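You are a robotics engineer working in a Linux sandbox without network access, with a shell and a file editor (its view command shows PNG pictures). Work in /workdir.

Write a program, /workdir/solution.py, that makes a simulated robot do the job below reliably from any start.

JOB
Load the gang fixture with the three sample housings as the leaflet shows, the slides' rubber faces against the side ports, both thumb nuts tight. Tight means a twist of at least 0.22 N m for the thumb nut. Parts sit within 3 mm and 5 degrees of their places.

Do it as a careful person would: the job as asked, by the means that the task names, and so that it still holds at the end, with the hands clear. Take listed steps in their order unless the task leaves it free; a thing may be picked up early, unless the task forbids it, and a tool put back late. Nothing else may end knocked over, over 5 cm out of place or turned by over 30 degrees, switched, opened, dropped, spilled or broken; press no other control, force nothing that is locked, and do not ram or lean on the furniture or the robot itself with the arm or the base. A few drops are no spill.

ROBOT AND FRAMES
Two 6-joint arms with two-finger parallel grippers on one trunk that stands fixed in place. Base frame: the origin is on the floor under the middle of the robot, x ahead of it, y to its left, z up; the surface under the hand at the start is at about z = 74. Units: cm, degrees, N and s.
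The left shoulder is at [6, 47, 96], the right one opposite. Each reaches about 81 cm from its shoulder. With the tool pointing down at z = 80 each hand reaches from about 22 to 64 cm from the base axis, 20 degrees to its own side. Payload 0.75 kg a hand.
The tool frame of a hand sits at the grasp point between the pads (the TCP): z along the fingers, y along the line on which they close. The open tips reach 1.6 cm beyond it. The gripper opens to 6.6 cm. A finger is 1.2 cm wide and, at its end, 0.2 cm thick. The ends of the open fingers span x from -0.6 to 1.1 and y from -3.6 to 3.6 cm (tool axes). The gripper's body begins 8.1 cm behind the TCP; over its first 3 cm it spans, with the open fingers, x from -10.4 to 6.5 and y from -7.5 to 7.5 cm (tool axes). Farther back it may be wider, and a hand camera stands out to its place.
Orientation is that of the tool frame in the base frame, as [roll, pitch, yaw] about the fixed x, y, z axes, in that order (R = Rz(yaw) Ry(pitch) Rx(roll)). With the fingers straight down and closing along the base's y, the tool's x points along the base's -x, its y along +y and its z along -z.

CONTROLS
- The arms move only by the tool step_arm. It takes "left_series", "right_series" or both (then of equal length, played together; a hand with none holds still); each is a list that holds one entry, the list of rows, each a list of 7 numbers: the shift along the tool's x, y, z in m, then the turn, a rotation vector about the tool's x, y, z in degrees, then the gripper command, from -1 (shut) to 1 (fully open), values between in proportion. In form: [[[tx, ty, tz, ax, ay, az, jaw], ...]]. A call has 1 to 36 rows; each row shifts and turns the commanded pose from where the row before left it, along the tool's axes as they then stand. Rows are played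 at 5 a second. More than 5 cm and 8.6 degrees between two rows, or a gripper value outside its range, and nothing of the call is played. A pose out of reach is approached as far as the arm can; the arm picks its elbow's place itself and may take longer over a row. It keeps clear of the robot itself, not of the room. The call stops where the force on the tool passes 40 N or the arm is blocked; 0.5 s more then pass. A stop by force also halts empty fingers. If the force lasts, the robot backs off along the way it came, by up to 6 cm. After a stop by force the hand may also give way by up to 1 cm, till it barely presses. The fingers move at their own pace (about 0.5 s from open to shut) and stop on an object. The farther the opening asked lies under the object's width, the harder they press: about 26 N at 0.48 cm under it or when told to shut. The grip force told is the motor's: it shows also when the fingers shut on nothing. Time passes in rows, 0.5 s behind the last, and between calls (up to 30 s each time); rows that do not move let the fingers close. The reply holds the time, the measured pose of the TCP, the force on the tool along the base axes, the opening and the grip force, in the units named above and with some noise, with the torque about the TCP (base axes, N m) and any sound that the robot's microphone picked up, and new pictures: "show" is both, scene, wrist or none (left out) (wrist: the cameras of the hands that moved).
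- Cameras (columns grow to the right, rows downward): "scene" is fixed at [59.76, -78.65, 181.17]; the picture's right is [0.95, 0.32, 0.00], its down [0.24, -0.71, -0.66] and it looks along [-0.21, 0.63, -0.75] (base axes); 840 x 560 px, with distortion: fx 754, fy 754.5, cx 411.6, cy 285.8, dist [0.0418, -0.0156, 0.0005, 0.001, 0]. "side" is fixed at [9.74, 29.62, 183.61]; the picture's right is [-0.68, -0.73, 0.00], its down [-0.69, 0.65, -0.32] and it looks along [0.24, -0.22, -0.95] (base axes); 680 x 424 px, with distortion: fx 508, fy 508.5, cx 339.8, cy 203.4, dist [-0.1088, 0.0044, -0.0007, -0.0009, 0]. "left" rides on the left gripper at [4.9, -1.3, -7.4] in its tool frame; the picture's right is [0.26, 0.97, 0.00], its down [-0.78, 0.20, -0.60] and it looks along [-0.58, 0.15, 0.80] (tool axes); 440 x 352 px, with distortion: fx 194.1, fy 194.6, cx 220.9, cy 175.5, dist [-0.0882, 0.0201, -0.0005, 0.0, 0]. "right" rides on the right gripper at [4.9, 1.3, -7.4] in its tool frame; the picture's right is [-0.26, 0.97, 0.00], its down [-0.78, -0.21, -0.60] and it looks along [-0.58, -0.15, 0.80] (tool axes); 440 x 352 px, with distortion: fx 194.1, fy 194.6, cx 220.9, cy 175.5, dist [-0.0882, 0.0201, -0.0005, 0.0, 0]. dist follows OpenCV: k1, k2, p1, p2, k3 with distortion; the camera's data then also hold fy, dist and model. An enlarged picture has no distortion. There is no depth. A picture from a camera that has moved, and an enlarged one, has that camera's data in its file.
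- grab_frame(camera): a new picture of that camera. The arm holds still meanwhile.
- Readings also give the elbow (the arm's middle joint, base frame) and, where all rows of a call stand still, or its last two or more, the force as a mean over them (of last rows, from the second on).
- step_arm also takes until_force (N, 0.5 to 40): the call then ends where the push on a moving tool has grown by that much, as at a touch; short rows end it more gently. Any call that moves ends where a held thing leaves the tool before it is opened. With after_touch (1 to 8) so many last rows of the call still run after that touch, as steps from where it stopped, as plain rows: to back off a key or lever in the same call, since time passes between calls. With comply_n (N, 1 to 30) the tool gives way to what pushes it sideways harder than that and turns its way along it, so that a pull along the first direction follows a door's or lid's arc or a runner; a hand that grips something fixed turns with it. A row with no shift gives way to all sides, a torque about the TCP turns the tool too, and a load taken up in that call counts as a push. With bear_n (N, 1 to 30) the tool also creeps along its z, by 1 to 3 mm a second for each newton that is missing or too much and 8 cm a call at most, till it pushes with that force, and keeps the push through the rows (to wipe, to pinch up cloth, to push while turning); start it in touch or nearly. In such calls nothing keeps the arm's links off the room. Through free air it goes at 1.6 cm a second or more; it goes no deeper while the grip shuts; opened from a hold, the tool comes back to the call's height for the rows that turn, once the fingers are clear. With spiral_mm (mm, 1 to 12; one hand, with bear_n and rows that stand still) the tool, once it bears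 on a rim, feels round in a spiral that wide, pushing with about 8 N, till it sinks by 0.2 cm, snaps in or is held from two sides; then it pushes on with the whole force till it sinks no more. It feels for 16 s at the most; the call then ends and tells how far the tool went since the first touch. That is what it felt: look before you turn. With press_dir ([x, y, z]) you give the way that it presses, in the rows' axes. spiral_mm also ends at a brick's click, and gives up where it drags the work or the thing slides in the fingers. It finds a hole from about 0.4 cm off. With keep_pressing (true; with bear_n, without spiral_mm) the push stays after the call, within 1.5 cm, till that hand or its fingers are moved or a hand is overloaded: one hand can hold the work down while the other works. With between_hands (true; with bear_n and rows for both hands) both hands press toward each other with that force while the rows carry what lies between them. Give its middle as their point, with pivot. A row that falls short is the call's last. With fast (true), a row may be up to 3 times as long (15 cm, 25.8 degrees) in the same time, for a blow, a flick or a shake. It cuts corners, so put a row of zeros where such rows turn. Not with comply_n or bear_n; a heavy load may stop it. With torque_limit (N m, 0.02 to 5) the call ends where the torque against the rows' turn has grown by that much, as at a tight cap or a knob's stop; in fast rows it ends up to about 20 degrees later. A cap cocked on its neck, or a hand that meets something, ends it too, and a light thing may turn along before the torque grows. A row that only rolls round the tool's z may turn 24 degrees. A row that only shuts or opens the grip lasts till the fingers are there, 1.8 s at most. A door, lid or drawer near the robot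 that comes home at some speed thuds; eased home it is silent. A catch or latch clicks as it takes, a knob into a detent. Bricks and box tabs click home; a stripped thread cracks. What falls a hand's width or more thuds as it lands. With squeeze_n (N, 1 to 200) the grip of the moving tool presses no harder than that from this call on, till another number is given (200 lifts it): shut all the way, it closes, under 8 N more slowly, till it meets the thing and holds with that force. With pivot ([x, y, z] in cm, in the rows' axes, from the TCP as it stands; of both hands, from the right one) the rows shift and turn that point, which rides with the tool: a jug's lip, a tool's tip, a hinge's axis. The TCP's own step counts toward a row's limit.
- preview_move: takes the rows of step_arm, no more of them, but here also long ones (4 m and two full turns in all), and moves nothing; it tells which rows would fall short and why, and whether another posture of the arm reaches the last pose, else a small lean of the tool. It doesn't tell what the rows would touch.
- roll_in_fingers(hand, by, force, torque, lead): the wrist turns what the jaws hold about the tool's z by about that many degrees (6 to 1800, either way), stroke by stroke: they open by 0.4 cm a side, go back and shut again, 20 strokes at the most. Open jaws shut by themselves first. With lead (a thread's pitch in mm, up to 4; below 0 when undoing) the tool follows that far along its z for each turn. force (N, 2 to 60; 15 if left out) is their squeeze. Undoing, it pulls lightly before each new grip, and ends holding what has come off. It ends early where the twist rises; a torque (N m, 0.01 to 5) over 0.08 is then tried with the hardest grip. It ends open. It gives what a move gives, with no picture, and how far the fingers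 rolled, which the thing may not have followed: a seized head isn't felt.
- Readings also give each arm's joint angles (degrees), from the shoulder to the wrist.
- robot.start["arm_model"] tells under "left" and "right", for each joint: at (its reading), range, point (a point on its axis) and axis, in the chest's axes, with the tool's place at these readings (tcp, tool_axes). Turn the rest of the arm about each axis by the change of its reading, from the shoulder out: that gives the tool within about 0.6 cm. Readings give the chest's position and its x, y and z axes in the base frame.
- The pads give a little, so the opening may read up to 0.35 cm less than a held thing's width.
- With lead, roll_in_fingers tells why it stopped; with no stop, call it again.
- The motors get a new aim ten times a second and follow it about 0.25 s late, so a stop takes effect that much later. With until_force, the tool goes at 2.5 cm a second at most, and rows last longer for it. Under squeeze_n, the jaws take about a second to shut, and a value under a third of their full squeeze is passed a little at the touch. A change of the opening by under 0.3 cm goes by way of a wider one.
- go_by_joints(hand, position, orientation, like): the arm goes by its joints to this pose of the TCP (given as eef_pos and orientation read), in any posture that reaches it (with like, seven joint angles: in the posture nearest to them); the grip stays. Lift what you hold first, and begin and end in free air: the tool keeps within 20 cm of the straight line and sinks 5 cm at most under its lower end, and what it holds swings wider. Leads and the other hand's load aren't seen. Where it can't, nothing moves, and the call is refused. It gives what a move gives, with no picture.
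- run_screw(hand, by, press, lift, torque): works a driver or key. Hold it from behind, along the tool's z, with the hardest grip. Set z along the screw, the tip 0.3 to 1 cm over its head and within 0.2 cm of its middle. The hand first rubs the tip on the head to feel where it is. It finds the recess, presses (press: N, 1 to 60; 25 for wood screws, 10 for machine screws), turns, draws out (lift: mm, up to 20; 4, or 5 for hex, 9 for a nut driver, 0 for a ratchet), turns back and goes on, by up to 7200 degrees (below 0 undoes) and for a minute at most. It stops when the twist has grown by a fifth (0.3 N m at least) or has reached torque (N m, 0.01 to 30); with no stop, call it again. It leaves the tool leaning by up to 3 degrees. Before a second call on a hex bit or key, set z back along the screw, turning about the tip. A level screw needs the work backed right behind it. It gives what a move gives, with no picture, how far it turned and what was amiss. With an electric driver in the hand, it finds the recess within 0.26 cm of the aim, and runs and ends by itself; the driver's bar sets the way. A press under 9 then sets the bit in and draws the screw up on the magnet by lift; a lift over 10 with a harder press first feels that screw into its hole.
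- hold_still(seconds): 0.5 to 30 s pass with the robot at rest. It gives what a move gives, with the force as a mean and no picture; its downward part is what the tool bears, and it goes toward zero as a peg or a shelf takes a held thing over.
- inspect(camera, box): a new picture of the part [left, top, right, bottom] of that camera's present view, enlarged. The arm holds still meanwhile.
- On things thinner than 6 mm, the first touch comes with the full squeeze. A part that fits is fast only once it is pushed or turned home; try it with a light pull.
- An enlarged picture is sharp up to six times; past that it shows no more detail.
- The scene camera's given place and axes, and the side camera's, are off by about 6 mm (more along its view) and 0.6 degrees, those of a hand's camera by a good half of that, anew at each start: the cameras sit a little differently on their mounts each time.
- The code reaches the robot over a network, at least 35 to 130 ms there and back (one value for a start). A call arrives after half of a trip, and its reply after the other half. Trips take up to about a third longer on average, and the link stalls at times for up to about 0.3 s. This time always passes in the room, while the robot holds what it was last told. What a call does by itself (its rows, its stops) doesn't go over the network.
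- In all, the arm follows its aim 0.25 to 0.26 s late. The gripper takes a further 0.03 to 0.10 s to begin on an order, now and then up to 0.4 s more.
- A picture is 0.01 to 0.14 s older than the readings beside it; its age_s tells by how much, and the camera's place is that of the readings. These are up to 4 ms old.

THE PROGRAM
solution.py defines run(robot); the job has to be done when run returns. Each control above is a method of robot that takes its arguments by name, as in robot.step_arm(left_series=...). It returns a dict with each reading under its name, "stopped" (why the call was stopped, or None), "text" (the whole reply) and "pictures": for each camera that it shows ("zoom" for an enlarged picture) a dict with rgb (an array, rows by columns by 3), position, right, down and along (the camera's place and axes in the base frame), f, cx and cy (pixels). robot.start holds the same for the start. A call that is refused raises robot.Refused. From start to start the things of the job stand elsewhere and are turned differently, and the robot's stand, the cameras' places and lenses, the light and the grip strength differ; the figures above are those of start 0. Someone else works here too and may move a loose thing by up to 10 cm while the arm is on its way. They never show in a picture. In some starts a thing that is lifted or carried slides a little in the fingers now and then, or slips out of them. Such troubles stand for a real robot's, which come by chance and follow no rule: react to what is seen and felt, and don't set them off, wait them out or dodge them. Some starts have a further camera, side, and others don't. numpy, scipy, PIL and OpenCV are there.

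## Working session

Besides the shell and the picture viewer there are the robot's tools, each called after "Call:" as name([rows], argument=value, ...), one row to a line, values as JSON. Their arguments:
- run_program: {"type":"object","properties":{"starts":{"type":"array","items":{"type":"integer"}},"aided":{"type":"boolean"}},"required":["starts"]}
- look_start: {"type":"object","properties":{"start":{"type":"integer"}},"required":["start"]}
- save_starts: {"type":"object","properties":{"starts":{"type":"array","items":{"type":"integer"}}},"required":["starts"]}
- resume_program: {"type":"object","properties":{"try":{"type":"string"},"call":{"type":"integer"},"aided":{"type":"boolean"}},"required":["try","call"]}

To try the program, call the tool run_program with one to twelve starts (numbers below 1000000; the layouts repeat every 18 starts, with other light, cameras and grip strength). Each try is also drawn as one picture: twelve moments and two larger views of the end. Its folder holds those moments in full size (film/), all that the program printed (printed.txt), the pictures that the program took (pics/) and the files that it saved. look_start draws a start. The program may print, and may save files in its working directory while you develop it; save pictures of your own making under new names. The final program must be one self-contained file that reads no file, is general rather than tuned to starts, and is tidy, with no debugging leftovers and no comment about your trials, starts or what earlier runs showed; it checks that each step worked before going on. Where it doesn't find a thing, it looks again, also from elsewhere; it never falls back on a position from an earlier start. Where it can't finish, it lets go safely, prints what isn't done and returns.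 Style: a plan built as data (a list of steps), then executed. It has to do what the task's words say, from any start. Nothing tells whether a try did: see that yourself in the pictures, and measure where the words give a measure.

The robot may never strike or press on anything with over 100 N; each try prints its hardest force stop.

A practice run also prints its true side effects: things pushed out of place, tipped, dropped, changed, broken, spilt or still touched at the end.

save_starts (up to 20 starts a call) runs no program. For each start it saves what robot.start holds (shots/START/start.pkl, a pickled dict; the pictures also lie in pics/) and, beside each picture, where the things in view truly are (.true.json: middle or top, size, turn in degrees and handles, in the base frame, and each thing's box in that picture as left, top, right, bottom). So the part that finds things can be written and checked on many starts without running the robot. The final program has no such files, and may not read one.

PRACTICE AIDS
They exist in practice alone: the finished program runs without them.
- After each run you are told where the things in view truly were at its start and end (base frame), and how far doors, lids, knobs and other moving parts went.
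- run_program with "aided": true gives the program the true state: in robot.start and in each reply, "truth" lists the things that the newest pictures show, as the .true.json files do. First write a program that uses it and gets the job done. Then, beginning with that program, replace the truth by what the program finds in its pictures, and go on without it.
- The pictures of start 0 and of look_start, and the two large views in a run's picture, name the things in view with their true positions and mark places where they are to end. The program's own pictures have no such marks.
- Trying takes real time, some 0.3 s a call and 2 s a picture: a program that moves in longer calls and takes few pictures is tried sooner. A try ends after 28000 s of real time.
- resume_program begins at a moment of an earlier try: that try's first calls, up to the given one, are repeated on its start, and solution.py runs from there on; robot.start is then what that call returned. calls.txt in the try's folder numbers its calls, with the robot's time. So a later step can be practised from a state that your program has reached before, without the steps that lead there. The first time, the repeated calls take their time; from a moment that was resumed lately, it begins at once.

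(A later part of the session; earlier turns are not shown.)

```bash
cd /workdir && cat src/h_bench.py; cat x11.py
```

```text
# ---------------------------------------------------------------- the bench as the robot knows it

SHELF_EDGE = 53
WALLS = Bulk([box_corners((-60, 45), (61, 70), (0, 90)), box_corners((-60, -12.5), (SHELF_EDGE, 70), (0, 90))])
UNSURVEYED = Bulk([box_corners((-26, 45), (-66, 60), (0, 15)),
                   np.vstack([box_corners((9, 45), (-45, 45), (0,)), box_corners((24, 45), (-45, 45), (27,))])])
ROBOT_PLATE = Bulk([box_corners((-20, 17.8), (-65, 65), (77, 83.6))])
SCORE = itemgetter(0)
INVENTORY = {HOUSING: 3, SLIDE: 3, BAR: 1, LEAFLET: 1, SLEEVE: 3, NIPPLE: 3, NUT: 2, NIPPLE_HOLDER: 1}


class Thing:
    """A thing on the bench. Its surety is the evidence so far that it does not lie the other way round.

    Mishaps count the vain tries to pick it up, blurs the pictures in which it did not show clearly.
    """

    SURE = 0.3

    def __init__(self, kind, T):
        self.kind, self.T, self.missing, self.mishaps, self.blurs = kind, T, False, 0, 0
        self.surety = 0.1 if kind.small else self.SURE
        self.held = self.grip = self.seat = self.wrench = None

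    def lost(self, why):
        """Note that the thing's place is no longer known; gives the trouble to raise."""
        if self.seat and self.seat.thing is self:
            self.seat.thing = None
        self.held, self.seat, self.missing = None, None, True
        return Trouble(f"a {self.kind.name} {why}")

    @property
    def middle(self):
        return apply(self.T, self.kind.shape.middle)

    @property
    def corners(self):
        return apply(self.T, self.kind.shape.corners)


class Bench:
    """Keeps track of the things, and moves the hands among them to look."""

    def __init__(self, robot):
        self.hands = [Hand(robot, side) for side in ("left", "right")]
        self.things, self.views, self.surveyed = [Thing(FIXTURE, pose())], [], False
        self.random = np.random.default_rng(1)

    def all(self, kind):
        return [thing for thing in self.things if thing.kind is kind]

    def bulk(self, without=()):
        return sum((thing.kind.shape.bulk.at(thing.T) for thing in self.things
                    if thing not in without and not thing.missing), Bulk())

    def room(self):
        return WALLS + ROBOT_PLATE.at(self.hands[0].base())

    def terrain(self, without=(), unknown=True):
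        bulk = self.bulk(without) + self.room()
        return Terrain(bulk + UNSURVEYED if unknown and not self.surveyed else bulk)

    def expose(self, views, without=()):
        """Give the views their cameras' true places, and all that may hide something in them."""
        others = self.bulk(without)
        for view in views:
            tool = view.hand.true_pose(view.q)
            view.T, view.blockers = tool @ view.hand.mount, view.hand.fingers(view.width).at(tool) + others
        return views

    def travel(self, hand, goal):
        """Take a hand through free air to these joint readings, after the other hand has made room."""
        for other in self.hands:
            if other is not hand and abs(other.q - other.rest).max() > 8:
                self.travel_alone(other, other.rest)
        self.travel_alone(hand, goal)

    def travel_alone(self, hand, goal):
        if not hand.in_step:
            hand.synchronise()
        hand.follow(find_route(hand, goal, self.terrain([hand.load])), 3.6)

    def viewpoints(self, hand, lowest):
        """Some random joint readings, with their tool poses, at which the hand looks down from free air."""
        q = self.random.uniform([-75, 2, 30, -55, 22, -130], [75, 55, 120, 55, 112, 130], (20000, 6))
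        tools = hand.true_pose(q)
        cameras = tools @ hand.mount
        keep = (abs(tools[:, 2, 3] - lowest - 5) < 5) & (tools[:, 2, 2] < -0.6) & (cameras[:, 2, 2] < -0.55)
        keep &= (abs(tools[:, 1, 3]) < 45) & (tools[:, 0, 3] > -32) & (q[:, 0] < hand.HIGH[0] - 5)
        keep[keep] = self.terrain().gaps(tools[keep], gripper(hand.sign, hand.OPEN).body, 2)[0] > 3
        return q[keep], tools[keep]

    def look_from(self, hand, q, points=None):
        """A picture, past the open fingers of an empty hand, from these joint readings."""
        hand.opening = hand.OPEN
        self.travel(hand, q)
        return hand.snap(points)

    def calibrate(self, hand):
        """Look at the fixture from several sides till the arm's true kinematics are known."""
        if hand is not self.hands[0]:
            hand.stand = self.hands[0].base()
        views, failures, centre = [], 0, 3 * UP
        for _ in range(24):
            q, tools = self.viewpoints(hand, 28 if len(hand.sightings) < 2 else 20)
            shown = hand.would_see(tools, FIXTURE.probes(pose())[0] * (1.0 if hand.sightings else 1.6)).mean(1)
            J = hand.slopes(q, centre) / np.repeat([0.06, 0.15], 3)[:, None]
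            gains = np.linalg.slogdet(np.eye(6) + J @ hand.doubt @ np.swapaxes(J, 1, 2))[1] * bool(hand.sightings)
            gains += 8 * shown - 0.1 * np.linalg.norm(tools[:, :3, 3] - centre, axis=1) - abs(q - hand.q).max(1) / 120
            views.append(self.look_from(hand, q[gains.argmax()]))
            if len(views) == 1:
                hand.learn_mount(views)
            hand.table_colour = table_colour(self.expose(views, self.things))
            if hand.sightings:
                fit = fit_shape(views[-1:], FIXTURE.shape, pose(), hand.spread(hand.q, centre), centre, tries=150)
            else:
                fit = self.first_sighting(views[-1], centre)
            log(hand.side, "calibration view", hand.q, fit.share, fit.count)
            if fit.share > 0.55 and fit.count > 100:
                hand.sight(views[-1], fit)
                failures = 0
            elif (failures := failures + 1) % 3 == 0:
                hand.sightings = []
                hand.calibrate()
            if len(hand.sightings) == 7:
                hand.learn_mount(views)
                hand.calibrate()
                hand.keep_elbow_within(SHELF_EDGE - 5.5)
                self.views += views
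                return
        raise Trouble(f"the {hand.side} camera does not find the fixture")

    def first_sighting(self, view, centre):
        """Search a whole picture for the fixture: roughly by its dark nests, then by its edges."""
        places = grid([[-20, -25], [20, 25]], 1.0)
        place = places[Evidence(NEST_BLOCK, pose(), [view]).rate(pose(places)).argmax()]
        ray, spread = unit(place + centre - view.eye), np.diag([1, 1, 1, 2, 2, 3.0]) ** 2
        spread[:3, :3] += 4 * np.outer(ray, ray)
        fits = [fit_shape([view], FIXTURE.shape, pose(start), spread, start + centre, tries=200)
                for start in place + grid([[-6, -7.5], [7, 8]], 3.0)]
        return max(fits, key=lambda fit: fit.share * (fit.count > 100))

    def scan(self, hand, area, count, earlier=()):
        """Take pictures of an area of the table, each of what the ones before have shown least."""
        points = grid(area, max(1.5, np.ptp(area, axis=0).max() / 18))
        points[:, 2] = self.terrain(unknown=False).heights(points) + 1
        points = points[points[:, 2] < (14 if self.surveyed else 2.5)]
        views, tried = list(earlier), np.zeros(len(points))
        for _ in range(count):
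            seen = sum(view.sees(points) * nearness(view.eye, points) for view in self.expose(views))
            q, tools = (part[:600] for part in self.viewpoints(hand, 19))
            shown = hand.would_see(tools, points) * nearness((tools @ hand.mount)[:, None, :3, 3], points)
            best = (shown @ np.exp(-seen - tried) * (1 - abs(q - hand.q).max(1) / 600)).argmax()
            views.append(self.look_from(hand, q[best]))
            tried += shown[best] / 2
        return views[len(earlier):]

    def discover(self, kind, needed):
        """A score and the pose for one more thing of a kind in the pictures so far: on the table, else in its holder."""
        area, others = [[10, -20], [32, 20]] if kind is LEAFLET else WORK_AREA, self.bulk(self.all(HOLDERS.get(kind)))
        score, T = recognise(kind, area, self.expose(self.views), others)
        if kind.small and kind in HOLDERS and score < needed:
            score, T = max((score, T), recognise(kind, area, self.views, others, HOLDER_FLOOR), key=SCORE)
        if kind.small and score > needed - 0.15 and (score < needed or T[2, 2] < 0.9):
            score, T = max((score, T), self.study(kind, T, self.views), key=SCORE)
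        return score, T

    def survey(self):
        """Look over the table, again and from elsewhere if need be, till all things on it are known."""
        for needed in (0.7, 0.65, 0.6):
            for hand in self.hands:
                half = np.array([[-24.0, -10], [24, 50]]) * [1, -hand.sign]
                self.views += self.scan(hand, np.sort(half, axis=0), 5, self.views)
            for kind, count in INVENTORY.items():
                while len(self.all(kind)) < count:
                    score, T = self.discover(kind, needed)
                    if score < needed:
                        break
                    self.things.append(Thing(kind, T))
            missing = [kind for kind, count in INVENTORY.items() if len(self.all(kind)) < count]
            if not missing:
                break
        if any(kind.grips for kind in missing):
            raise Trouble("not all found: " + ", ".join(kind.name for kind in missing))
        for slide in self.all(SLIDE):
            self.find_rubber(slide, self.views)
        slides = np.array([slide.T for slide in self.all(SLIDE)])
        self.things.append(Thing(SLIDE_HOLDER, pose(slides[:, :3, 3].mean(0) * [1, 1, 0], slides[0, :3, :3])))
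        self.surveyed = True

    def guesses(self, kind, last, area, views, seats):
        """Scores and poses, the best first, for a thing last known in this pose: at rest, aslant or in a seat."""
        others = self.bulk(self.all(HOLDERS.get(kind)))
        found = [recognise(kind, area, self.expose(views), others, enough=np.inf)]
        if found[0][0] < 1:
            found += [recognise(kind, area, views, others, level, np.inf) for level in self.ledges(kind, area)]
            likely = [last] + ([seat.T for seat in seats] if kind.small else [T for score, T in found[:2] if score > 0.2])
            found += [recognise_aslant(kind, T, views) for T in likely] + [judge(kind, seat.T, views) for seat in seats]
        log("   guesses", kind.name, [round(float(pair[0]), 2) for pair in found])
        return sorted(found, key=SCORE, reverse=True)

    def study(self, kind, T, views, seats=()):
        """A score and the pose, after a close look, for a thing that the views seem to show in pose T."""
        views += self.expose([self.look_at(apply(T, kind.shape.corners))])
        if not kind.small:
            return judge(kind, T, views)[0], T
        return self.guesses(kind, T, apply(T, kind.shape.middle)[:2] + [[-2], [2]], views[-1:], seats)[0]

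    def search(self, thing, seats):
        """Look for a missing thing in ever wider areas around its last known place, and in these seats."""
        kind, views, last = thing.kind, [], thing.middle
        hands = sorted(self.hands, key=lambda hand: norm(apply(hand.base(), hand.shoulder) - last))
        for radius, counts, needed in ((8, (2, 0), 0.9), (14, (2, 2), 0.85), (28, (4, 3), 0.8), (99, (5, 5), 0.75)):
            area = np.clip([last[:2] - radius, last[:2] + radius], *WORK_AREA)
            for hand, count in zip(hands, counts):
                views += self.scan(hand, area, 0 if hand.load else count, views)
            log("   search", kind.name, radius)
            for score, T in self.guesses(kind, thing.T, area, views, seats)[:2]:
                if score > 0.6 and (score < 1 or kind.small):
                    score, T = self.study(kind, T, views, seats)
                if score > needed - 0.1 * kind.small:
                    log("   found", T[:3, 2:].T.ravel())
                    thing.T, thing.missing, thing.surety = T, False, Thing(kind, T).surety
                    if kind is SLIDE and not self.find_rubber(thing, views, ends=2):
                        thing.surety = 0.0
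                    return
        raise Trouble(f"a {kind.name} is not to be found", 5)

    def look_at(self, points, along=-UP, without=()):
        """An enlarged picture of these points, by the hand that can best look at them about along this direction."""
        middle, bulk, choices = points.mean(0), self.bulk(without), []
        for hand in self.hands:
            q, tools = self.viewpoints(hand, 17)
            eyes = (tools @ hand.mount)[:, :3, 3]
            shown = hand.would_see(tools, spread_out(points, 12)).mean(1)
            merits = shown * nearness(eyes, middle) * (1 + unit(middle - eyes) @ along)
            choices += [(merits[k] * (1.1 - bulk.hides(eyes[k], points).mean()), hand, q[k])
                        for k in np.argsort(-merits)[:25] if not hand.load]
        _, hand, q = max(choices, key=SCORE)
        return self.look_from(hand, q, middle + 1.2 * (points - middle))

    def ledges(self, kind, area):
        """The heights of the flat tops in an area that a thing may have fallen on, and on which it would show."""
        heights = self.terrain().heights(grid(area, 0.5))
        levels = (PLATE,) if kind is NUT else (PLATE, FLOOR, 3.2)
        return [level for level in levels if (abs(heights - level) < 0.4).sum() > 30]

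    def find_rubber(self, slide, views, ends=1):
        """Turn a slide's pose so that its rubber lies where the views show it; says whether they do show it."""
        self.expose(views, [slide])
        poses = [slide.T @ end @ pose(R=rot_z(yaw)) for end in (pose(), end_over(10.6))[:ends] for yaw in (0, 180)]
        shown = np.array([rubber_shown(T, views) for T in poses])
        slide.T = poses[(np.minimum(shown, 0.6) + 0.3 * np.maximum(shown, 0) + [0.1 * T[2, 2] for T in poses]).argmax()]
        log("   rubber", shown, slide.T[:3, :3:2].T.ravel())
        return shown.max() > 0.3

    def look_for_rubber(self, slide):
        """Look at a standing slide from both sides, to see on which face and at which end its rubber is."""
        views = []
        for face in (slide.T, slide.T @ pose(R=rot_z(180))):
            views.append(self.look_at(slide.corners, 3 * face[:3, 0], [slide]))
            if self.find_rubber(slide, views, ends=2):
                break
        slide.surety = Thing.SURE
import os, re, glob, traceback
KINDS={k.name:k for k in list(globals().values()) if isinstance(k,Kind)}
TRUE_NAMES={'sample housing':'housing','blanking slide':'slide','clamp bar':'bar','sealing sleeve':'sleeve','test nipple':'nipple','thumb nut':'nut'}
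FIX={**{s:(47,11) for s in(0,2,8,9,13,15,16)},**{s:(57,1) for s in(1,3,7,11,14)},5:(52,6),10:(52,6),4:(47,6),6:(47,21),12:(42,6),17:(42,6)}
def save_state(b,name,step):
    H={h.side:{k:getattr(h,k) for k in('stand','errors','doubt','mount','nominal','sightings','table_colour','sag','slack','aim','command','in_step','opening')} for h in b.hands}
    W={t.seat.name:(t.wrench.hand.side,t.wrench.tool,t.wrench.turns) for t in b.things if t.wrench and t.seat}
    pickle.dump(dict(hands=H,step=step,views=[],extra=None,t=b.hands[0].reply['t'],wrenches=W,things=[(t.kind.name,t.T,t.seat and t.seat.name) for t in b.things]),open(name,'wb'))
def load_state(b,path,keys=None):
    S=pickle.load(open(path,'rb'))
    for h in b.hands: h.__dict__.update({k:v for k,v in S['hands'][h.side].items() if k!='q'})
    for h in b.hands: h.keep_elbow_within(SHELF_EDGE-5.5)
    b.things=[Thing(KINDS[n],T) for n,T,_ in S['things']]; b.surveyed=True
    for t,(n,T,seat) in zip(b.things,S['things']):
        if seat: t.seat=b.seats[seat]; t.seat.thing=t
        if seat in S.get('wrenches',{}):
            side,tool,turns=S['wrenches'][seat]; t.wrench=Wrench(b.hands[side=='right'],tool); t.wrench.turns=turns; t.grip=NUT.grips[-1]
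    return S.get('step',0)
def true_near(b,thing,every=False):
    tr=b.robot.grab_frame(camera='scene').get('truth')
    if not tr: return
    O=np.r_[FIX[b.start%18],74]
    L=sorted([x for x in tr if TRUE_NAMES.get(x['name'])==thing.kind.name],key=lambda x:norm(x['centre']-O-thing.middle))
    for x in L[:3 if every else 1]:
        log('      TRUTH',thing.kind.name,'centre',np.array(x['centre'])-O,'believed',thing.middle,'foot',round(x['foot_top_z'][0]-74,2),'yaw',x['yaw'],'tilt',x['tilt'])
_move=Loader.move
def move(self,carry):
    try: _move(self,carry)
    except Trouble: true_near(self,carry.thing,True); raise
    true_near(self,carry.thing)
Loader.move=move
_print=builtins.print
def print(*a): log('!!',*a,'t',now())
def now(): return max(h.reply['t'] for h in B.hands)
_search=Loader.search
def search(self,thing,seats):
    try: _search(self,thing,seats)
    finally: true_near(self,thing,True)
Loader.search=search
def run(robot):
    global B
    start=int(re.search(r'start(\d+)',os.getcwd()).group(1)) if 'start' in os.getcwd() else None
    log(os.getcwd())
    B=b=Loader(robot); first=0; b.start=start
    try:
        old=sorted(glob.glob(f'/workdir/runs/*_start{start}/step3.pkl'))[::-1]
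        old=[o for o in old if int(o.split('/')[3][:3])>30]+sorted(glob.glob(f'/workdir/runs/017_start{start}/state.pkl'))
        if RESUME: first=load_state(b,RESUME)+SHIFT
        elif old and REUSE:
            keep=[{k:getattr(h,k) for k in('sag','slack','aim','command','in_step','opening')} for h in b.hands]
            load_state(b,old[0]); first=3
            for h,k in zip(b.hands,keep): h.__dict__.update(k)
        for k,(step,*a) in enumerate(PLAN):
            if k<first or k>=LAST: continue
            log('STEP',k,step.__name__,*a,'t',now(),'cpu',time.process_time(),'MB',resource.getrusage(0).ru_maxrss>>10)
            if k>2: save_state(b,f'step{k}.pkl',k)
            if not b.do(step,*a): _print('FAILED step',k,*a); log('FAILED'); break
        else: _print('DONE'); log('DONE',now())
    except Exception:
        log(traceback.format_exc()); _print(traceback.format_exc()[-300:])
    finally:
        for t in b.things: t.seat=None
        dump(b,'state.pkl')
RESUME=None; LAST=99; SHIFT=0; REUSE=True
```

```bash
cd /workdir && cat lg.sh; ls -d runs/0[34]*_start{13,49,67,85,5,23,41,59,77,95} 2>/dev/null | tr '\n' ' '; for r in $(ls -d runs/0[34]*_start{13,49,67,85} 2>/dev/null); do echo "== $r"; W=150 ./lg.sh $(basename $r) 4 5 2>/dev/null | grep -E "carry|!!|width" | cut -c1-190; done
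```

```text
#!/bin/sh
# lg.sh RUN from [to]
sed -n "/STEP $2 /,/STEP ${3:-99} /p" /workdir/runs/$1/log.txt | grep -v "^  File\|^    [a-z~]\|^  *[~^]" | sed 's/raw \[[^]]*\]//; s/  */ /g; s/\[ /[/g; s/ \]/]/g; s/\b0\././g' | cut -c1-${W:-150}
runs/034_start13 runs/034_start5 runs/038_start13 runs/039_start5 runs/040_start41 runs/040_start49 runs/041_start41 runs/042_start59 runs/042_start67 runs/043_start77 runs/045_start85 runs/045_start95 runs/047_start23 runs/047_start41 runs/047_start95 runs/048_start23 runs/048_start41 runs/048_start5 runs/048_start59 runs/048_start77 runs/048_start95 == runs/034_start13
 carry left slide [-6.52 -22.88 .54] to None [12.41 -7.11 .7] sweep [3.07 17.43 .] tilt 36 yaw 0 w 1.2 cost 13.01 t 134.8
 width 1.16 1.2 [-.06 -.06 -.]
 carry left slide [11.91 -7.21 6.62] to None [-13. -5.5 .] sweep None tilt 36 yaw 0 w 1.2 cost 10.53 t 238.6
 carry right slide [3.06 -23.25 .67] to None [13.08 -8.54 .7] sweep [4. -10.99 .] tilt 48 yaw 180 w 1.2 cost 18.13 t 289.5
 width 1.13 1.2 [. .05 -.09]
 carry right slide [12.32 -8.77 6.08] to None [-19. 11. .] sweep None tilt 48 yaw 180 w 1.2 cost 11.98 t 363.7
 carry left nipple [16.78 .18 .01] to None [-19. 27.5 .] sweep None tilt 28 yaw 90 w 2.2 cost 12.5 t 362.6
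 width 2.05 2.2 [.1 -.21 .35]
== runs/038_start13
 carry left housing [1.63 21.45 .02] to None [-4.01 32.02 .] sweep None tilt 30 yaw 180 w 2.65 cost 4.31 t 73.7
 width 2.73 2.65 [. .02 -.05]
== runs/040_start49
 carry left nipple [14.48 -5.32 .] to None [9.5 23. .] sweep None tilt 29 yaw 89 w 1.0 cost 18.97 t 115.2
 width .84 1.0 [.06 .11 -.14]
!! fetch: the left arm was stopped: stopped in row 8 (left hand): the held thing left the tool; the commanded pose is now the measured one t 178.9
!! a nipple has left the fingers t 179.9
 carry left slide [-6.49 -22.9 .51] to None [13.75 -5.22 .7] sweep [4.64 26.29 .] tilt 36 yaw 0 w 1.2 cost 11.89 t 187.9
 width 1.12 1.2 [-.09 -.01 .07]
 carry left slide [13.46 -5.24 6.36] to None [-13. -5.5 .] sweep None tilt 36 yaw 0 w 1.2 cost 10.55 t 242.3
 carry left slide [-13.19 -5.65 .04] to None [13.42 -11.91 .7] sweep [3.59 20.39 .] tilt 42 yaw 0 w 1.2 cost 24.56 t 311.5
 width 1.13 1.2 [-. . .1]
 carry left slide [11.79 -10.78 6.27] to None [-13. -5.5 .] sweep None tilt 42 yaw 0 w 1.2 cost 11.23 t 388.0
 carry left slide [-13.19 -5.54 .03] to None [11.87 -1.78 .7] sweep [3.59 20.39 .] tilt 23 yaw 0 w 1.2 cost 10.63 t 494.7
 width 1.12 1.2 [. .02 .03]
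!! fetch: the slide has slid in the fingers t 517.0
 carry left slide [10.22 -.88 7.78] to None [-13. -8.5 .] sweep None tilt 30 yaw 1 w 1.2 cost 9.94 t 521.6
 carry left slide [-12.8 -8.79 .02] to None [11.91 -1.82 .7] sweep [3.59 20.39 .] tilt 23 yaw 0 w 1.2 cost 10.42 t 545.0
 width 1.14 1.2 [.06 .12 -.09]
 carry left slide [10.92 -1.24 6.47] to None [-13. -11.5 .] sweep None tilt 23 yaw 0 w 1.2 cost 9.16 t 590.2
 carry left slide [-1.81 -23.03 .55] to None [15.66 -8.11 .7] sweep [. 14.7 .] tilt 42 yaw 180 w 1.2 cost 23.28 t 623.1
 width 1.18 1.2 [.17 -.03 .2]
 carry left slide [14.11 -6.88 6.28] to None [-2.5 30.5 .] sweep None tilt 42 yaw 180 w 1.2 cost 10.7 t 698.1
 carry left slide [-12.77 -11.69 .01] to None [12.01 7.48 .7] sweep [. 17.7 .] tilt 8 yaw 0 w 1.2 cost 6.77 t 726.0
 width 1.13 1.2 [.03 -.04 .03]
 carry left slide [11.63 7.86 6.91] to None [6.5 24.5 .] sweep None tilt 8 yaw 0 w 1.2 cost 8.46 t 778.1
 carry left nipple [20.32 5.72 1.1] to None [-13. 32. .] sweep None tilt 44 yaw 90 w 1.0 cost 17.54 t 877.9
 width .86 1.0 [.03 -.12 .12]
== runs/042_start67
== runs/045_start85
 carry left nipple [14.44 -5.37 .] to None [9.5 23. .] sweep None tilt 29 yaw 89 w 1.0 cost 18.95 t 107.5
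 width .85 1.0 [.07 .01 -.36]
 carry left slide [-6.61 -22.91 .6] to None [13.37 -11.86 .7] sweep [3.59 20.39 .] tilt 42 yaw 0 w 1.2 cost 25.4 t 184.6
 width 1.14 1.2 [.21 .03 .16]
 carry left slide [12.53 -10.71 7.15] to None [-13. -5.5 .] sweep None tilt 42 yaw 0 w 1.2 cost 11.21 t 242.3
 carry left slide [-12.97 -5.57 .04] to None [17.67 -3.57 .7] sweep [-3.07 17.43 .] tilt 42 yaw 0 w 1.2 cost 14.16 t 299.2
 width 1.16 1.2 [-. .06 -.12]
 carry left slide [16.49 -3.2 6.48] to None [-13. -5.5 .] sweep None tilt 42 yaw 0 w 1.2 cost 11.21 t 357.5
```

```bash
cd /workdir && grep -n "NIPPLE\|def small_grips\|class Grip\|class Kind\|odd_grips" src/c_models.py | head -30; sed -n '/^class Grip/,$p' src/c_models.py
```

```text
135:class Gripper:
157:class Grip:
184:class Kind:
207:    def odd_grips(self):
272:NIPPLE = Kind("nipple", nipple_shape(), (-95, -62), (0.45, 9), ANY, **ROUND, grips=round_grips(1.55, 2.2) + end_grips(3.7)
284:NIPPLE_HOLDER = Kind("nipple holder", Shape().box((-6.8, 6.8), (-2, 2), (0, 2)), ANY, (-9, 0.2), (0.2, 9), turns=2)
285:HOLDERS, HOLDER_FLOOR = {SLIDE: SLIDE_HOLDER, NIPPLE: NIPPLE_HOLDER}, 0.8
class Gripper:
    """The gripper's shape in the tool frame at one opening."""

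    FINGER = np.array([(0.85, 0, 1.62), (-0.22, 0, 1.62), (0.85, 0.2, 1.62), (-0.22, 0.2, 1.62),
                       (2.1, 0.3, -4.1), (-2.3, 0.4, -5.1), (2.0, 2.2, -3.6), (-2.3, 2.3, -5.1)])

    def __init__(self, sign, width):
        carriage = box_corners((-2.5, 2.7), (0.35, 3.0), (-7.6, -4.4))
        jaws = [(part + width / 2 * Y) * [1, k, 1] for part in (self.FINGER, carriage) for k in (-1, 1)]
        rail = ((-1.9, 1.9), (-7.5, 7.5), (-10.2, -7.65)), ((-3.4, 3.2), (-6.3, 6.3), (-11, -9))
        camera = (4.3, 6.5), (1.3 * sign - 1.2, 1.3 * sign + 1.2), (-9.4, -6.9)
        block = (-10.9, -6), (-2.2, 2.2), (-14.5, -9.45)
        wrist = ((-6, 2.7), (-2.7, 2.7), (-16, -10)), ((-4, 4), (-4, 4), (-24, -16))
        hulls = jaws + [box_corners(*limits) for limits in (*rail, camera, block, *wrist)]
        self.fingers = Bulk(jaws).grown(0.12)
        self.corners, self.tips, self.body = np.vstack(hulls), surface_points(hulls[:2], 0.6), surface_points(hulls, 1.5)
        self.tips, self.body = self.tips[self.tips[:, 2] > -2], self.body[self.body[:, 2] < -1.5]


gripper = cache(Gripper)


class Grip:
    """A way to hold a thing: the tool's pose in the thing's frame, with the fingertips down to a given level.

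    A loose grip is good for moving a thing about the table, but not for seating it. With a standoff, the
    fingers first stop that far short of their level.
    """

    def __init__(self, place, level, width, yaw, tilt, depth=0.4, cost=0.0, lean=0.0, across=0.3, loose=False, standoff=0.0):
        self.width, self.cost, self.loose, self.standoff, self.settled = width, cost, loose, standoff, self
        self.pad = np.array([across, 0, 1.62 - depth])
        R = rot_z(yaw) @ rot_x(lean) @ rot_y(180 - tilt)
        height = level + depth * abs(R[2, 2]) + 0.55 * abs(R[2, 0]) + (width + PLAY) / 2 * abs(R[2, 1])
        self.T = pose(np.r_[place, height] - R @ self.pad, R)

    def changed(self, T, loose):
        grip = copy(self)
        grip.T, grip.loose, grip.settled = T, loose or self.loose, grip
        return grip

    def askew(self, angles):
        """This grip, taken with the tool turned a little; the thing falls into line with the pads as they shut."""
        settled = self.changed(self.T @ twisted(pose(), np.r_[0, 0, 0, angles * Y], self.pad), True)
        grip = self.changed(settled.T @ twisted(pose(), np.r_[0, 0, 0, angles * (X + UP)], self.pad), True)
        grip.settled, grip.cost = settled, self.cost + 6 + norm(angles) / 3
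        return grip


class Kind:
    """A kind of thing: its shape, its colour, the ways it can rest on the table and those to grip it.

    The colour is given by limits on hue, saturation and lightness, all relative to the table's.
    """

    def __init__(self, name, shape, hue, saturation, lightness, turns=1, lying=(), grips=()):
        self.name, self.shape = name, shape
        self.grips = list(filter(self.admits, grips))
        self.hue, self.saturation, self.lightness = hue, saturation, lightness
        self.symmetries = pose(R=rot_z(np.arange(turns) * 360 / turns))
        self.size = float(np.ptp(shape.corners, axis=0).max())
        self.small, self.rests = self.size < 5, []
        for R in (np.eye(3), *lying):
            self.rests.append(pose(-np.r_[(R @ shape.middle)[:2], (shape.corners @ R[2]).min()], R))

    def __str__(self):
        return self.name

    def admits(self, grip):
        return self.shape.bulk.gaps(apply(grip.T, gripper(0, grip.width + PLAY).body), 1).min() > 0.25

    @cached_property
    def odd_grips(self):
        """Many more grips, for where none of the usual ones has room."""
        random = np.random.default_rng(0)
        grips = [self.grips[k % len(self.grips)].askew(random.uniform(-1, 1, 3) * [9, 7, 14]) for k in range(1200)]
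        return list(filter(self.admits, grips))

    def probes(self, rest):
        """Points inside the thing as it rests so, and points just beside it."""
        margin, corners, bulk = 0.5 + 0.05 * self.size, apply(rest, self.shape.corners), self.shape.bulk.at(rest)
        points = np.random.default_rng(0).uniform(corners.min(0) - margin * (X + Y), corners.max(0) + margin * (X + Y), (9000, 3))
        gaps = bulk.gaps(points, 2 * margin)
        beside = ~bulk.grown(0.3 * margin).hides(1000 * UP, points - 50 * UP) & (gaps < margin)
        return spread_out(points[gaps < -0.05][:200], 48), spread_out(points[beside][:300], 64)

    @cached_property
    def surface(self):
        return surface_points(self.shape.hulls, 1.0)

    def tint(self, colours):
        hue, saturation, lightness = colours
        return (within(hue, self.hue, 8) * within(saturation, self.saturation, 0.06)
                * within(lightness, self.lightness, 0.2))


def round_grips(level, width, **options):
    tilts = both_ways(0, 10, 20, 28, 35, 42, 49, 56, 72, 90, 108, 130, 140, 180)
    return [Grip((0, 0), level, width, 0, tilt, **options) for tilt in tilts]


def end_grips(length):
    """Grips from end to end on a round thing that lies on its side."""
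    return [Grip((0, 0), -PLAY / 2, length, yaw, 0, 0.55, 2, lean, loose=True) for yaw in (0, 7.5) for lean in (-90, 90)]


def shroud_grips():
    """Grips on the top of a housing's shroud, from either side: they set a fallen housing on its foot."""
    return [Grip((x, 0.55 * side), 8.5 + 0.3 * (tilt > 75), width, yaw, -side * np.sign(yaw) * tilt, 0.5, 2 + 2 * (tilt > 75),
                 loose=True, standoff=0.45)
            for side, x, width in ((1, -6.03, 2.75), (-1, -5.58, 3.7))
            for yaw in (-90, 90) for tilt in (30, 38, 45, 52, 60, 73, 90)]


def flat_grips():
    """Grips on either end of a slide that lies flat; those on its lower end serve to turn it."""
    grips = [Grip((-0.4 * k * np.sign(tilt), 0), 8.8, 4.38, 90 - 90 * k, tilt, 0.5, 2, loose=abs(tilt) > 60)
             for k in (-1, 1) for tilt in both_ways(36, 45, 54, 72, 90, 108, 126)]
    return grips + [grip.changed(end_over(10.6) @ grip.T, True) for grip in grips]


def end_over(length):
    return pose(length * UP, rot_x(180))


PLAY = 1.0
TILTS = both_ways(0, 8, 16, 23, 30, 36, 42, 48)
ROUND = dict(turns=24, lying=(rot_y(90), rot_y(180)))
ANY = (-999, 999)
HOUSING = Kind("housing", housing_shape(), (-105, -50), (0.11, 0.55), (-0.6, 9), lying=(rot_x(93), rot_x(-93), rot_y(11.5)),
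               grips=[Grip((-2.6, 0), 6.65, 3.08, yaw, tilt, 0.8) for yaw in (0, 180) for tilt in TILTS] + shroud_grips())
SLIDE = Kind("slide", slide_shape(), (-28, 15), (0.45, 9), ANY, lying=(rot_y(90), rot_y(-90), rot_x(90), rot_x(-90)),
             grips=[Grip((0, 0), 9.25, 1.2, yaw, tilt, 0.5) for yaw in (-90, 90) for tilt in TILTS]
             + [Grip((0, 0), 8.8, 4.38, yaw, tilt, 0.7) for yaw in (0, 180) for tilt in TILTS + both_ways(54, 60)]
             + [Grip((0, 0), 8.95, 4.5, yaw + skew, tilt, 1.1, 1 + (skew / 12) ** 2) for yaw in (0, 180)
                for skew in both_ways(9, 16, 20, 25) for tilt in both_ways(42, 48, 53, 56)] + flat_grips())
SLEEVE = Kind("sleeve", sleeve_shape(), (-62, -32), (0.55, 9), ANY, **ROUND, grips=round_grips(1.1, 2.8) + end_grips(1.85))
NIPPLE = Kind("nipple", nipple_shape(), (-95, -62), (0.45, 9), ANY, **ROUND, grips=round_grips(1.55, 2.2) + end_grips(3.7)
              + [Grip((0, 0), 2.62, 1.0, yaw, tilt, 0.3, 2, loose=True)
                 for yaw in (0, 7.5) for tilt in both_ways(*range(28, 57, 4))])
NUT = Kind("nut", nut_shape(), ANY, (-9, 0.3), (-9, -0.47), **ROUND, grips=round_grips(0.6, 3.28, loose=True) + end_grips(1.8)
           + [Grip((0, 0), 0.5, 3.28, 0, tilt, 0.6, abs(tilt), across=0) for tilt in both_ways(0, 1.5, 3, 4.5, 6)])
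BAR = Kind("bar", bar_shape(), (110, 165), (0.3, 9), ANY, turns=2,
           grips=[Grip((0, y), 0.12, 3.0, 90, tilt, 0.5, 1.5 * abs(y) + abs(lean) / 3, lean, loose=bool(lean))
                  for y in both_ways(0, 1, 2, 3) for tilt in TILTS for lean in both_ways(0, 7) if not lean * tilt])
FIXTURE = Kind("fixture", fixture_shape(), ANY, (-9, 0.3), (-9, -0.55))
NEST_BLOCK = Kind("nests", Shape().box((-7.1, 8.1), (-12.6, 12.6), (PLATE, 4.0)), ANY, (-9, 0.3), (-9, -0.55))
LEAFLET = Kind("leaflet", leaflet_shape(), ANY, (-9, 0.25), (0.15, 9))
SLIDE_HOLDER = Kind("slide holder", Shape().box((-6.8, 6.8), (-3.2, 3.2), (0, 3)), ANY, (-9, 0.2), (0.2, 9), turns=2)
NIPPLE_HOLDER = Kind("nipple holder", Shape().box((-6.8, 6.8), (-2, 2), (0, 2)), ANY, (-9, 0.2), (0.2, 9), turns=2)
HOLDERS, HOLDER_FLOOR = {SLIDE: SLIDE_HOLDER, NIPPLE: NIPPLE_HOLDER}, 0.8
BLOCKED = Kind("blocked place", Shape().box((-4, 4), (-4, 4), (0, 0.1)), ANY, ANY, ANY)
PORT_RIM = port_shape()
PORT_RIM.hulls = HOUSING.shape.hulls
```

```bash
cd /workdir && for r in 040_start49 045_start85 034_start13; do echo "== $r"; W=150 ./lg.sh $r 4 5 | grep -E "carry.*sweep \[|found|TRUTH nipple|carry.*nipple" | cut -c1-140; done; sed -n '/def nipple_shape/,/^$/p' src/c_models.py; sed -n '/def slide_shape/,/^$/p' src/c_models.py; sed -n '/def fixture_shape/,/^$/p' src/c_models.py; sed -n '/def leaflet_shape/,/^$/p' src/c_models.py
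```

```text
== 040_start49
 carry left nipple [14.48 -5.32 .] to None [9.5 23. .] sweep None tilt 29 yaw 89 w 1.0 cost 18.97 t 115.2
 TRUTH nipple centre [14.3 -2.2 1.1] believed [14.59 -5.37 1.89] foot -.4 yaw 139.0 tilt 90
 TRUTH nipple centre [15.4 -10. 1.8] believed [14.59 -5.37 1.89] foot .0 yaw 105.0 tilt 0
 TRUTH nipple centre [12.2 -31.7 1.8] believed [14.59 -5.37 1.89] foot .0 yaw -180.0 tilt 0
 found [.65 .76 . 13.09 -3.58 1.1]
 TRUTH nipple centre [14.3 -2.2 1.1] believed [14.29 -2.17 1.1] foot -.4 yaw 139.0 tilt 90
 TRUTH nipple centre [15.4 -10. 1.8] believed [14.29 -2.17 1.1] foot .0 yaw 105.0 tilt 0
 TRUTH nipple centre [12.2 -31.7 1.8] believed [14.29 -2.17 1.1] foot .0 yaw -180.0 tilt 0
 carry left slide [-6.49 -22.9 .51] to None [13.75 -5.22 .7] sweep [4.64 26.29 .] tilt 36 yaw 0 w 1.2 cost 11.89 t 187.9
 found [.68 .73 . 9.31 -.21 1.1]
 TRUTH nipple centre [10.6 1.1 1.1] believed [10.57 1.14 1.1] foot -.3 yaw 138.0 tilt 90
 TRUTH nipple centre [15.4 -10. 1.8] believed [10.57 1.14 1.1] foot .0 yaw 105.0 tilt 0
 TRUTH nipple centre [12.2 -31.7 1.8] believed [10.57 1.14 1.1] foot .0 yaw -180.0 tilt 0
 carry left slide [-13.19 -5.65 .04] to None [13.42 -11.91 .7] sweep [3.59 20.39 .] tilt 42 yaw 0 w 1.2 cost 24.56 t 311.5
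 found [. . -1. 17.35 -5.97 3.7]
 TRUTH nipple centre [17.4 -6. 1.8] believed [17.35 -5.97 1.85] foot .0 yaw 79.0 tilt 0
 TRUTH nipple centre [10.6 1.1 1.1] believed [17.35 -5.97 1.85] foot -.3 yaw 138.0 tilt 90
 TRUTH nipple centre [12.2 -31.7 1.8] believed [17.35 -5.97 1.85] foot .0 yaw -180.0 tilt 0
 carry left slide [-13.19 -5.54 .03] to None [11.87 -1.78 .7] sweep [3.59 20.39 .] tilt 23 yaw 0 w 1.2 cost 10.63 t 494.7
 found [.66 .75 . 9.38 -.26 1.1]
 TRUTH nipple centre [10.6 1.1 1.1] believed [10.61 1.13 1.1] foot -.3 yaw 138.0 tilt 90
 TRUTH nipple centre [17.4 -6. 1.8] believed [10.61 1.13 1.1] foot .0 yaw 79.0 tilt 0
 TRUTH nipple centre [12.2 -31.7 1.8] believed [10.61 1.13 1.1] foot .0 yaw -180.0 tilt 0
 carry left slide [-12.8 -8.79 .02] to None [11.91 -1.82 .7] sweep [3.59 20.39 .] tilt 23 yaw 0 w 1.2 cost 10.42 t 545.0
 found [.57 -.82 . 9.14 11.83 1.1]
 TRUTH nipple centre [10.3 10.3 1.1] believed [10.2 10.31 1.1] foot -.4 yaw -147.0 tilt 90
 TRUTH nipple centre [17.4 -6. 1.8] believed [10.2 10.31 1.1] foot .0 yaw 79.0 tilt 0
 TRUTH nipple centre [12.2 -31.7 1.8] believed [10.2 10.31 1.1] foot .0 yaw -180.0 tilt 0
 carry left slide [-1.81 -23.03 .55] to None [15.66 -8.11 .7] sweep [. 14.7 .] tilt 42 yaw 180 w 1.2 cost 23.28 t 623.1
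 found [-.62 .78 . 20.32 5.72 1.1]
 TRUTH nipple centre [19.1 7. 1.1] believed [19.17 7.17 1.1] foot -.2 yaw -148.0 tilt 90
 TRUTH nipple centre [10.3 10.3 1.1] believed [19.17 7.17 1.1] foot -.4 yaw -147.0 tilt 90
 TRUTH nipple centre [12.2 -31.7 1.8] believed [19.17 7.17 1.1] foot .0 yaw -180.0 tilt 0
 carry left slide [-12.77 -11.69 .01] to None [12.01 7.48 .7] sweep [. 17.7 .] tilt 8 yaw 0 w 1.2 cost 6.77 t 726.0
 found [-.82 .57 . 17.8 23.11 1.1]
 TRUTH nipple centre [16.3 24.1 1.1] believed [16.28 24.16 1.1] foot -.2 yaw 55.0 tilt 90
 TRUTH nipple centre [19.1 7. 1.1] believed [16.28 24.16 1.1] foot -.2 yaw -148.0 tilt 90
 TRUTH nipple centre [12.2 -31.7 1.8] believed [16.28 24.16 1.1] foot .0 yaw -180.0 tilt 0
 carry left nipple [20.32 5.72 1.1] to None [-13. 32. .] sweep None tilt 44 yaw 90 w 1.0 cost 17.54 t 877.9
 TRUTH nipple centre [-12.8 31.7 1.8] believed [-12.94 31.74 1.78] foot .0 yaw 136.0 tilt 0
== 045_start85
 carry left nipple [14.44 -5.37 .] to None [9.5 23. .] sweep None tilt 29 yaw 89 w 1.0 cost 18.95 t 107.5
 TRUTH nipple centre [9.4 23.1 1.8] believed [9.36 22.93 1.84] foot .0 yaw 21.0 tilt 0
 carry left slide [-6.61 -22.91 .6] to None [13.37 -11.86 .7] sweep [3.59 20.39 .] tilt 42 yaw 0 w 1.2 cost 25.4 t 184.6
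 found [.68 .73 . 17.71 -2. 1.1]
 TRUTH nipple centre [19. -.5 1.1] believed [18.97 -.65 1.1] foot -.4 yaw 137.0 tilt 90
 TRUTH nipple centre [9.4 23.1 1.8] believed [18.97 -.65 1.1] foot .0 yaw 21.0 tilt 0
 TRUTH nipple centre [12.2 -31.7 1.8] believed [18.97 -.65 1.1] foot .0 yaw -180.0 tilt 0
 carry left slide [-12.97 -5.57 .04] to None [17.67 -3.57 .7] sweep [-3.07 17.43 .] tilt 42 yaw 0 w 1.2 cost 14.16 t 299.2
 found [.79 .61 -.04 9.18 9.29 1.15]
 TRUTH nipple centre [10.7 10.5 1.1] believed [10.64 10.42 1.07] foot -.4 yaw 128.0 tilt 90
 TRUTH nipple centre [9.4 23.1 1.8] believed [10.64 10.42 1.07] foot .0 yaw 21.0 tilt 0
 TRUTH nipple centre [12.2 -31.7 1.8] believed [10.64 10.42 1.07] foot .0 yaw -180.0 tilt 0
== 034_start13
 carry left slide [-6.52 -22.88 .54] to None [12.41 -7.11 .7] sweep [3.07 17.43 .] tilt 36 yaw 0 w 1.2 cost 13.01 t 134.8
 TRUTH nipple centre [16.8 .2 1.8] believed [16.78 .18 1.86] foot .0 yaw 80.0 tilt 0
 TRUTH nipple centre [15.4 -10. 1.8] believed [16.78 .18 1.86] foot .0 yaw 105.0 tilt 0
 TRUTH nipple centre [12.2 -31.7 1.8] believed [16.78 .18 1.86] foot .0 yaw -180.0 tilt 0
 carry right slide [3.06 -23.25 .67] to None [13.08 -8.54 .7] sweep [4. -10.99 .] tilt 48 yaw 180 w 1.2 cost 18.13 t 289.5
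 TRUTH nipple centre [15. -22.2 1.1] believed [14.98 -22.2 1.1] foot -.2 yaw 29.0 tilt 90
 TRUTH nipple centre [12.2 -31.7 1.8] believed [14.98 -22.2 1.1] foot .0 yaw -180.0 tilt 0
 TRUTH nipple centre [16.8 .2 1.8] believed [14.98 -22.2 1.1] foot .0 yaw 80.0 tilt 0
 carry left nipple [16.78 .18 .01] to None [-19. 27.5 .] sweep None tilt 28 yaw 90 w 2.2 cost 12.5 t 362.6
 TRUTH nipple centre [-19. 27.2 1.8] believed [-18.97 27.35 1.92] foot .0 yaw -127.0 tilt 0
def nipple_shape():
    profile = [(0.4, 0), (0.56, 0.35), (0.56, 1.21), (1.1, 1.21), (1.1, 2.5), (0.5, 2.5), (0.5, 3.2), (0.3, 3.7)]
    return Shape().lathe([0, 0, 0], profile, rings=(0, 3, 4)).ring(3.7 * UP, 0.2)

def slide_shape():
    """Origin under the middle; the rubber faces -x."""
    return Shape().box((-0.6, 0.6), (-2.19, 2.19), (0, 10.6)).ring([-0.61, 0, 7.0], 2.1, X)

def fixture_shape():
    """Origin under the plate's middle; the slots lie toward +x."""
    s, h = Shape(), PLATE
    s.box((-9, 9), (-18, 18), (h - 1.2, h))
    s.outline([[-8.79, -5.53, h], [-7.46, -5.53, h], [-7.46, 5.53, h], [-8.79, 5.53, h]])
    for x, y, _ in box_corners((-7.5, 7.5), (-16.5, 16.5), (0,)):
        s.ring([x, y, h + 0.03], 0.43)
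    for y in STUDS:
        s.lathe([PORT_X, y, h], [(0.8, 0), (0.8, 10.98), (0.4, 10.98), (0.4, 13.13), (0.28, 13.28)], rings=(1, 4))
    for y in NESTS:
        for k in (-1, 1):
            wall = (3.61, 0), (3.61, 2.55), (2.99, 2.55), (2.72, 2.26), (2.72, 0)
            s.prism([[-7.14, y + k * a, h + b] for a, b in wall], 12.82 * X)
            guide = (3.61, 0), (3.61, 4.75), (2.53, 4.75), (2.26, 4.39), (2.26, 0)
            s.prism([[5.99, y + k * a, h + b] for a, b in guide], 1.28 * X)
        for half, wall in ((2.72, ((-7.14, 0), (-7.14, 1.62), (-6.58, 1.62), (-6.27, 1.26), (-6.27, 0))),
                           (3.61, ((5.68, 0), (5.68, 2.84), (5.95, 3.39), (5.99, 3.39), (5.99, 0))),
                           (3.61, ((8.09, 0), (8.09, 6.53), (7.58, 6.53), (7.27, 6.04), (7.27, 0)))):
            s.prism([[a, y - half, h + b] for a, b in wall], 2 * half * Y)
        s.box((-6.27, 5.68), (y - 2.72, y + 2.72), (h, FLOOR), edges=False)
        s.box((0.68, 5.68), (y - 2.72, y + 2.72), (h, h + 2.13), edges=False)
        s.line([0.68, y - 2.72, h + 2.13], [0.68, y + 2.72, h + 2.13])
    return s

def leaflet_shape():
    """Origin at the middle of the lower front edge; the print faces -x."""
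    s = Shape().outline([[0, -21, 0.5], [15, -21, 26.5], [15, 21, 26.5], [0, 21, 0.5]])
    return s.prism([[-0.3, -21, 0], [15, -21, 26.5], [16, -21, 24.5], [2, -21, 0]], 42 * Y, edges=False)
```

```bash
cd /workdir && for r in $(ls -d runs/04[0-8]_start{5,23,41,59,77,95} 2>/dev/null); do [ -f $r/log.txt ] || continue; echo "== $r"; W=150 ./lg.sh $(basename $r) 4 5 | grep -E "carry.*sweep \[|found|carry.*nipple" | sed 's/to None//; s/w 1.2 cost/c/; s/ t [0-9.]*$//' | cut -c1-120; done; cat t86.py
```

```text
== runs/040_start41
 carry right slide [-.94 -24.68 .55]  [13.61 -6.18 .7] sweep [-.99 -5.61 .] tilt 53 yaw 81 w 4.5 cost 55.9
 found [.31 -.95 . 9.98 -10.87 1.1]
 carry right slide [-13.01 -3.77 -.01]  [12.25 -10.05 .7] sweep [-. -5.7 .] tilt 42 yaw 81 w 4.5 cost 47.51
 found [.12 -.99 . 10.28 -10.86 1.1]
 carry right slide [-12.98 -4.04 -.04]  [12.23 -9.99 .7] sweep [-. -5.7 .] tilt 42 yaw 81 w 4.5 cost 47.42
 found [.53 -.85 . 9.21 -15.67 1.1]
== runs/041_start41
== runs/042_start59
 carry right slide [-.76 -24.76 .62]  [11.87 -5.6 .7] sweep [-. -11.7 .] tilt 53 yaw 65 w 4.5 cost 40.45
 found [. . 1. 11.86 -7.98 .]
 carry right slide [-13.23 -2.46 -.11]  [11.86 -5.61 .7] sweep [-. -11.7 .] tilt 53 yaw 65 w 4.5 cost 40.35
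 found [-.01 .01 1. -12.48 -1.96 .]
 found [. . 1. 11.96 -7.9 .]
 carry right slide [3.99 -24.27 .55]  [14. -6.1 .7] sweep [-2.03 -11.52 .] tilt 53 yaw -106 w 4.5 cost 39.82
 found [-.65 -.76 . 10.62 -17.58 1.1]
 carry right slide [-12.96 -8.37 -.08]  [7.63 -17.15 1.52] sweep [2.66 -.47 .] tilt 23 yaw 180 c 86.8
 found [-.81 -.59 . 11.79 -17.45 1.1]
 carry right slide [-13.1 5.05 -.06]  [8.74 -16.69 1.52] sweep [2.07 -1.74 .] tilt 23 yaw 180 c 19.3
 found [-.94 -.34 . 12.99 -18.78 1.1]
 carry right slide [-12.95 5.18 -.06]  [10.17 -17.03 1.52] sweep [2.34 -1.35 .] tilt 30 yaw 180 c 24.36
 found [-.93 .38 . 14.02 -21.19 1.1]
 carry right slide [-12.91 4.8 -.09]  [13.81 -23.09 .7] sweep [-.47 2.66 .] tilt 23 yaw 180 c 17.65
 found [-.99 .13 . 13.74 -18.4 1.1]
 carry right slide [-12.92 4.92 -.06]  [10.07 -15.97 1.52] sweep [.92 -2.54 .] tilt 23 yaw 180 c 19.22
 found [-.99 .13 . 13.52 -20.09 1.1]
 carry right slide [-12.96 5.22 -.06]  [10.21 -16.92 1.52] sweep [2.54 -.92 .] tilt 30 yaw 180 c 23.16
 found [-.97 .25 .02 14.07 -20.95 1.29]
== runs/045_start95
 carry right slide [-.99 -24.72 .47]  [11.07 -5.91 1.59] sweep [2.03 -11.52 .] tilt 48 yaw 180 c 36.43
 found [-.03 -.03 1. 12.14 -7.83 -.96]
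 carry right slide [-11.44 8.17 .04]  [11.26 -5.64 1.52] sweep [1.51 -8.57 .] tilt 48 yaw 180 c 43.11
 found [. . 1. 12.23 -8.08 .]
 carry right slide [-11.28 8.13 .03]  [11.03 -6.02 1.52] sweep [2.85 -4.94 .] tilt 48 yaw 180 c 43.77
 found [.68 -.73 .08 13.64 -11.54 .5]
== runs/047_start23
 carry right slide [-.81 -24.67 .43]  [10.98 -5.56 1.52] sweep [2.03 -11.52 .] tilt 48 yaw 180 c 37.61
 found [. . 1. 12.18 -7.89 .]
 carry right slide [3.94 -24.33 .47]  [13.98 -6.17 .7] sweep [-2.03 -11.52 .] tilt 53 yaw -99 w 4.5 cost 43.19
 found [-.6 .8 . -9.26 -15.61 1.35]
 found [. . 1. 11.93 -7.94 .]
 carry right slide [8.76 -23.86 .38]  [12.35 -5.58 .7] sweep [-. -11.7 .] tilt 53 yaw 70 w 4.5 cost 41.74
== runs/047_start41
 carry right slide [3.92 -24.3 .56]  [11. -5.65 1.52] sweep [2.03 -11.52 .] tilt 48 yaw 180 c 38.33
 found [. -1. . 14.04 -16.78 1.1]
== runs/047_start95
 carry right slide [-.99 -24.72 .47]  [11.07 -5.91 1.59] sweep [2.03 -11.52 .] tilt 48 yaw 180 c 39.43
 found [. . 1. 11.96 -8.22 .]
 carry right slide [3.88 -24.47 .6]  [11.14 -5.97 1.59] sweep [2.03 -11.52 .] tilt 48 yaw 180 c 40.83
 found [.36 -.93 . 13.22 -16.73 1.1]
 carry right slide [-11.33 3.69 .]  [11.69 -16.05 1.6] sweep [5.03 -13.81 .] tilt 30 yaw 180 c 18.85
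 found [.51 -.86 -.06 18.09 -28.5 .85]
 carry right slide [8.69 -24.06 .57]  [21.12 -28.88 .7] sweep [-10.13 -5.85 .] tilt 36 yaw 90 w 4.38 cost 8.82
 found [.5 -.87 . 8.93 -33.79 1.1]
== runs/048_start23
 carry right slide [-.81 -24.67 .43]  [10.98 -5.56 1.52] sweep [2.03 -11.52 .] tilt 48 yaw 180 c 37.61
 found [. . 1. 11.97 -7.83 .]
 carry right slide [-11.79 12.46 -.11]  [11.15 -5.58 1.64] sweep [2.03 -11.52 .] tilt 48 yaw 180 c 39.45
 found [.34 -.94 -.03 13.49 -16.45 .94]
== runs/048_start41
 carry right slide [3.92 -24.3 .56]  [11. -5.65 1.52] sweep [2.03 -11.52 .] tilt 48 yaw 180 c 38.33
 found [.34 -.94 . 13.29 -16.17 1.1]
== runs/048_start5
 carry right slide [3.85 -24.41 .59]  [11.08 -5.62 1.52] sweep [2.03 -11.52 .] tilt 48 yaw 180 c 40.15
 found [.35 -.94 . 13.32 -16. 1.1]
== runs/048_start59
 carry right slide [-.76 -24.76 .62]  [11.87 -5.6 .7] sweep [-. -11.7 .] tilt 53 yaw 65 w 4.5 cost 40.45
 found [-. -.02 1. -.45 -25.07 .21]
 found [. . 1. 11.83 -7.75 .]
 carry right slide [-.45 -25.07 .21]  [12.24 -5.38 1.21] sweep [-. -14.7 .] tilt 53 yaw 70 w 4.5 cost 40.67
 found [-.31 -.95 . 12.17 -16.92 1.1]
== runs/048_start77
 carry right slide [-.77 -24.64 .46]  [10.96 -5.76 1.52] sweep [2.03 -11.52 .] tilt 48 yaw 180 c 38.67
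 found [.35 -.94 . 13.25 -16.34 1.1]
== runs/048_start95
 carry right slide [-.99 -24.72 .47]  [11.07 -5.91 1.59] sweep [2.03 -11.52 .] tilt 48 yaw 180 c 39.43
 found [-.39 .92 .05 14.69 -19.69 .87]
from dev import *
for run in ('047_start23','047_start95','047_start41'):
    b=restore(run,'step4.pkl',Loader,views=False); b.surveyed=True
    for h in b.hands: h.q=h.rest.copy(); h.keep_elbow_within(SHELF_EDGE-5.5)
    n=max(b.all(NIPPLE),key=lambda t:t.T[0,3])
    goals=rake_stops(b.hands,n,b.terrain([n]),b.terrain_at_turn(n))
    c=b.plan_carry(b.all(SLIDE),goals); h=c.hand
    print(run,n.T[:3,3],len(goals),c.target[:3,3],heading(c.target[:,0]),c.cost,c.stop.onward,'leaflet',b.all(LEAFLET)[0].T[:3,3],heading(b.all(LEAFLET)[0].T[:,0]))
    tool=c.target@c.grip.settled.T
    for up in (0,3.3,5,6.5,8,10):
        q,sp=h.joints(shifted(tool,up*UP)); print('  ',up,q,round(sp,1),above(h,tool,up)[:3,3]-tool[:3,3],above(h,tool,up,11)[:3,3]-tool[:3,3])
    print('  wall gap',apply(c.target,SLIDE.shape.corners)[:,0].min()-8.09)
```

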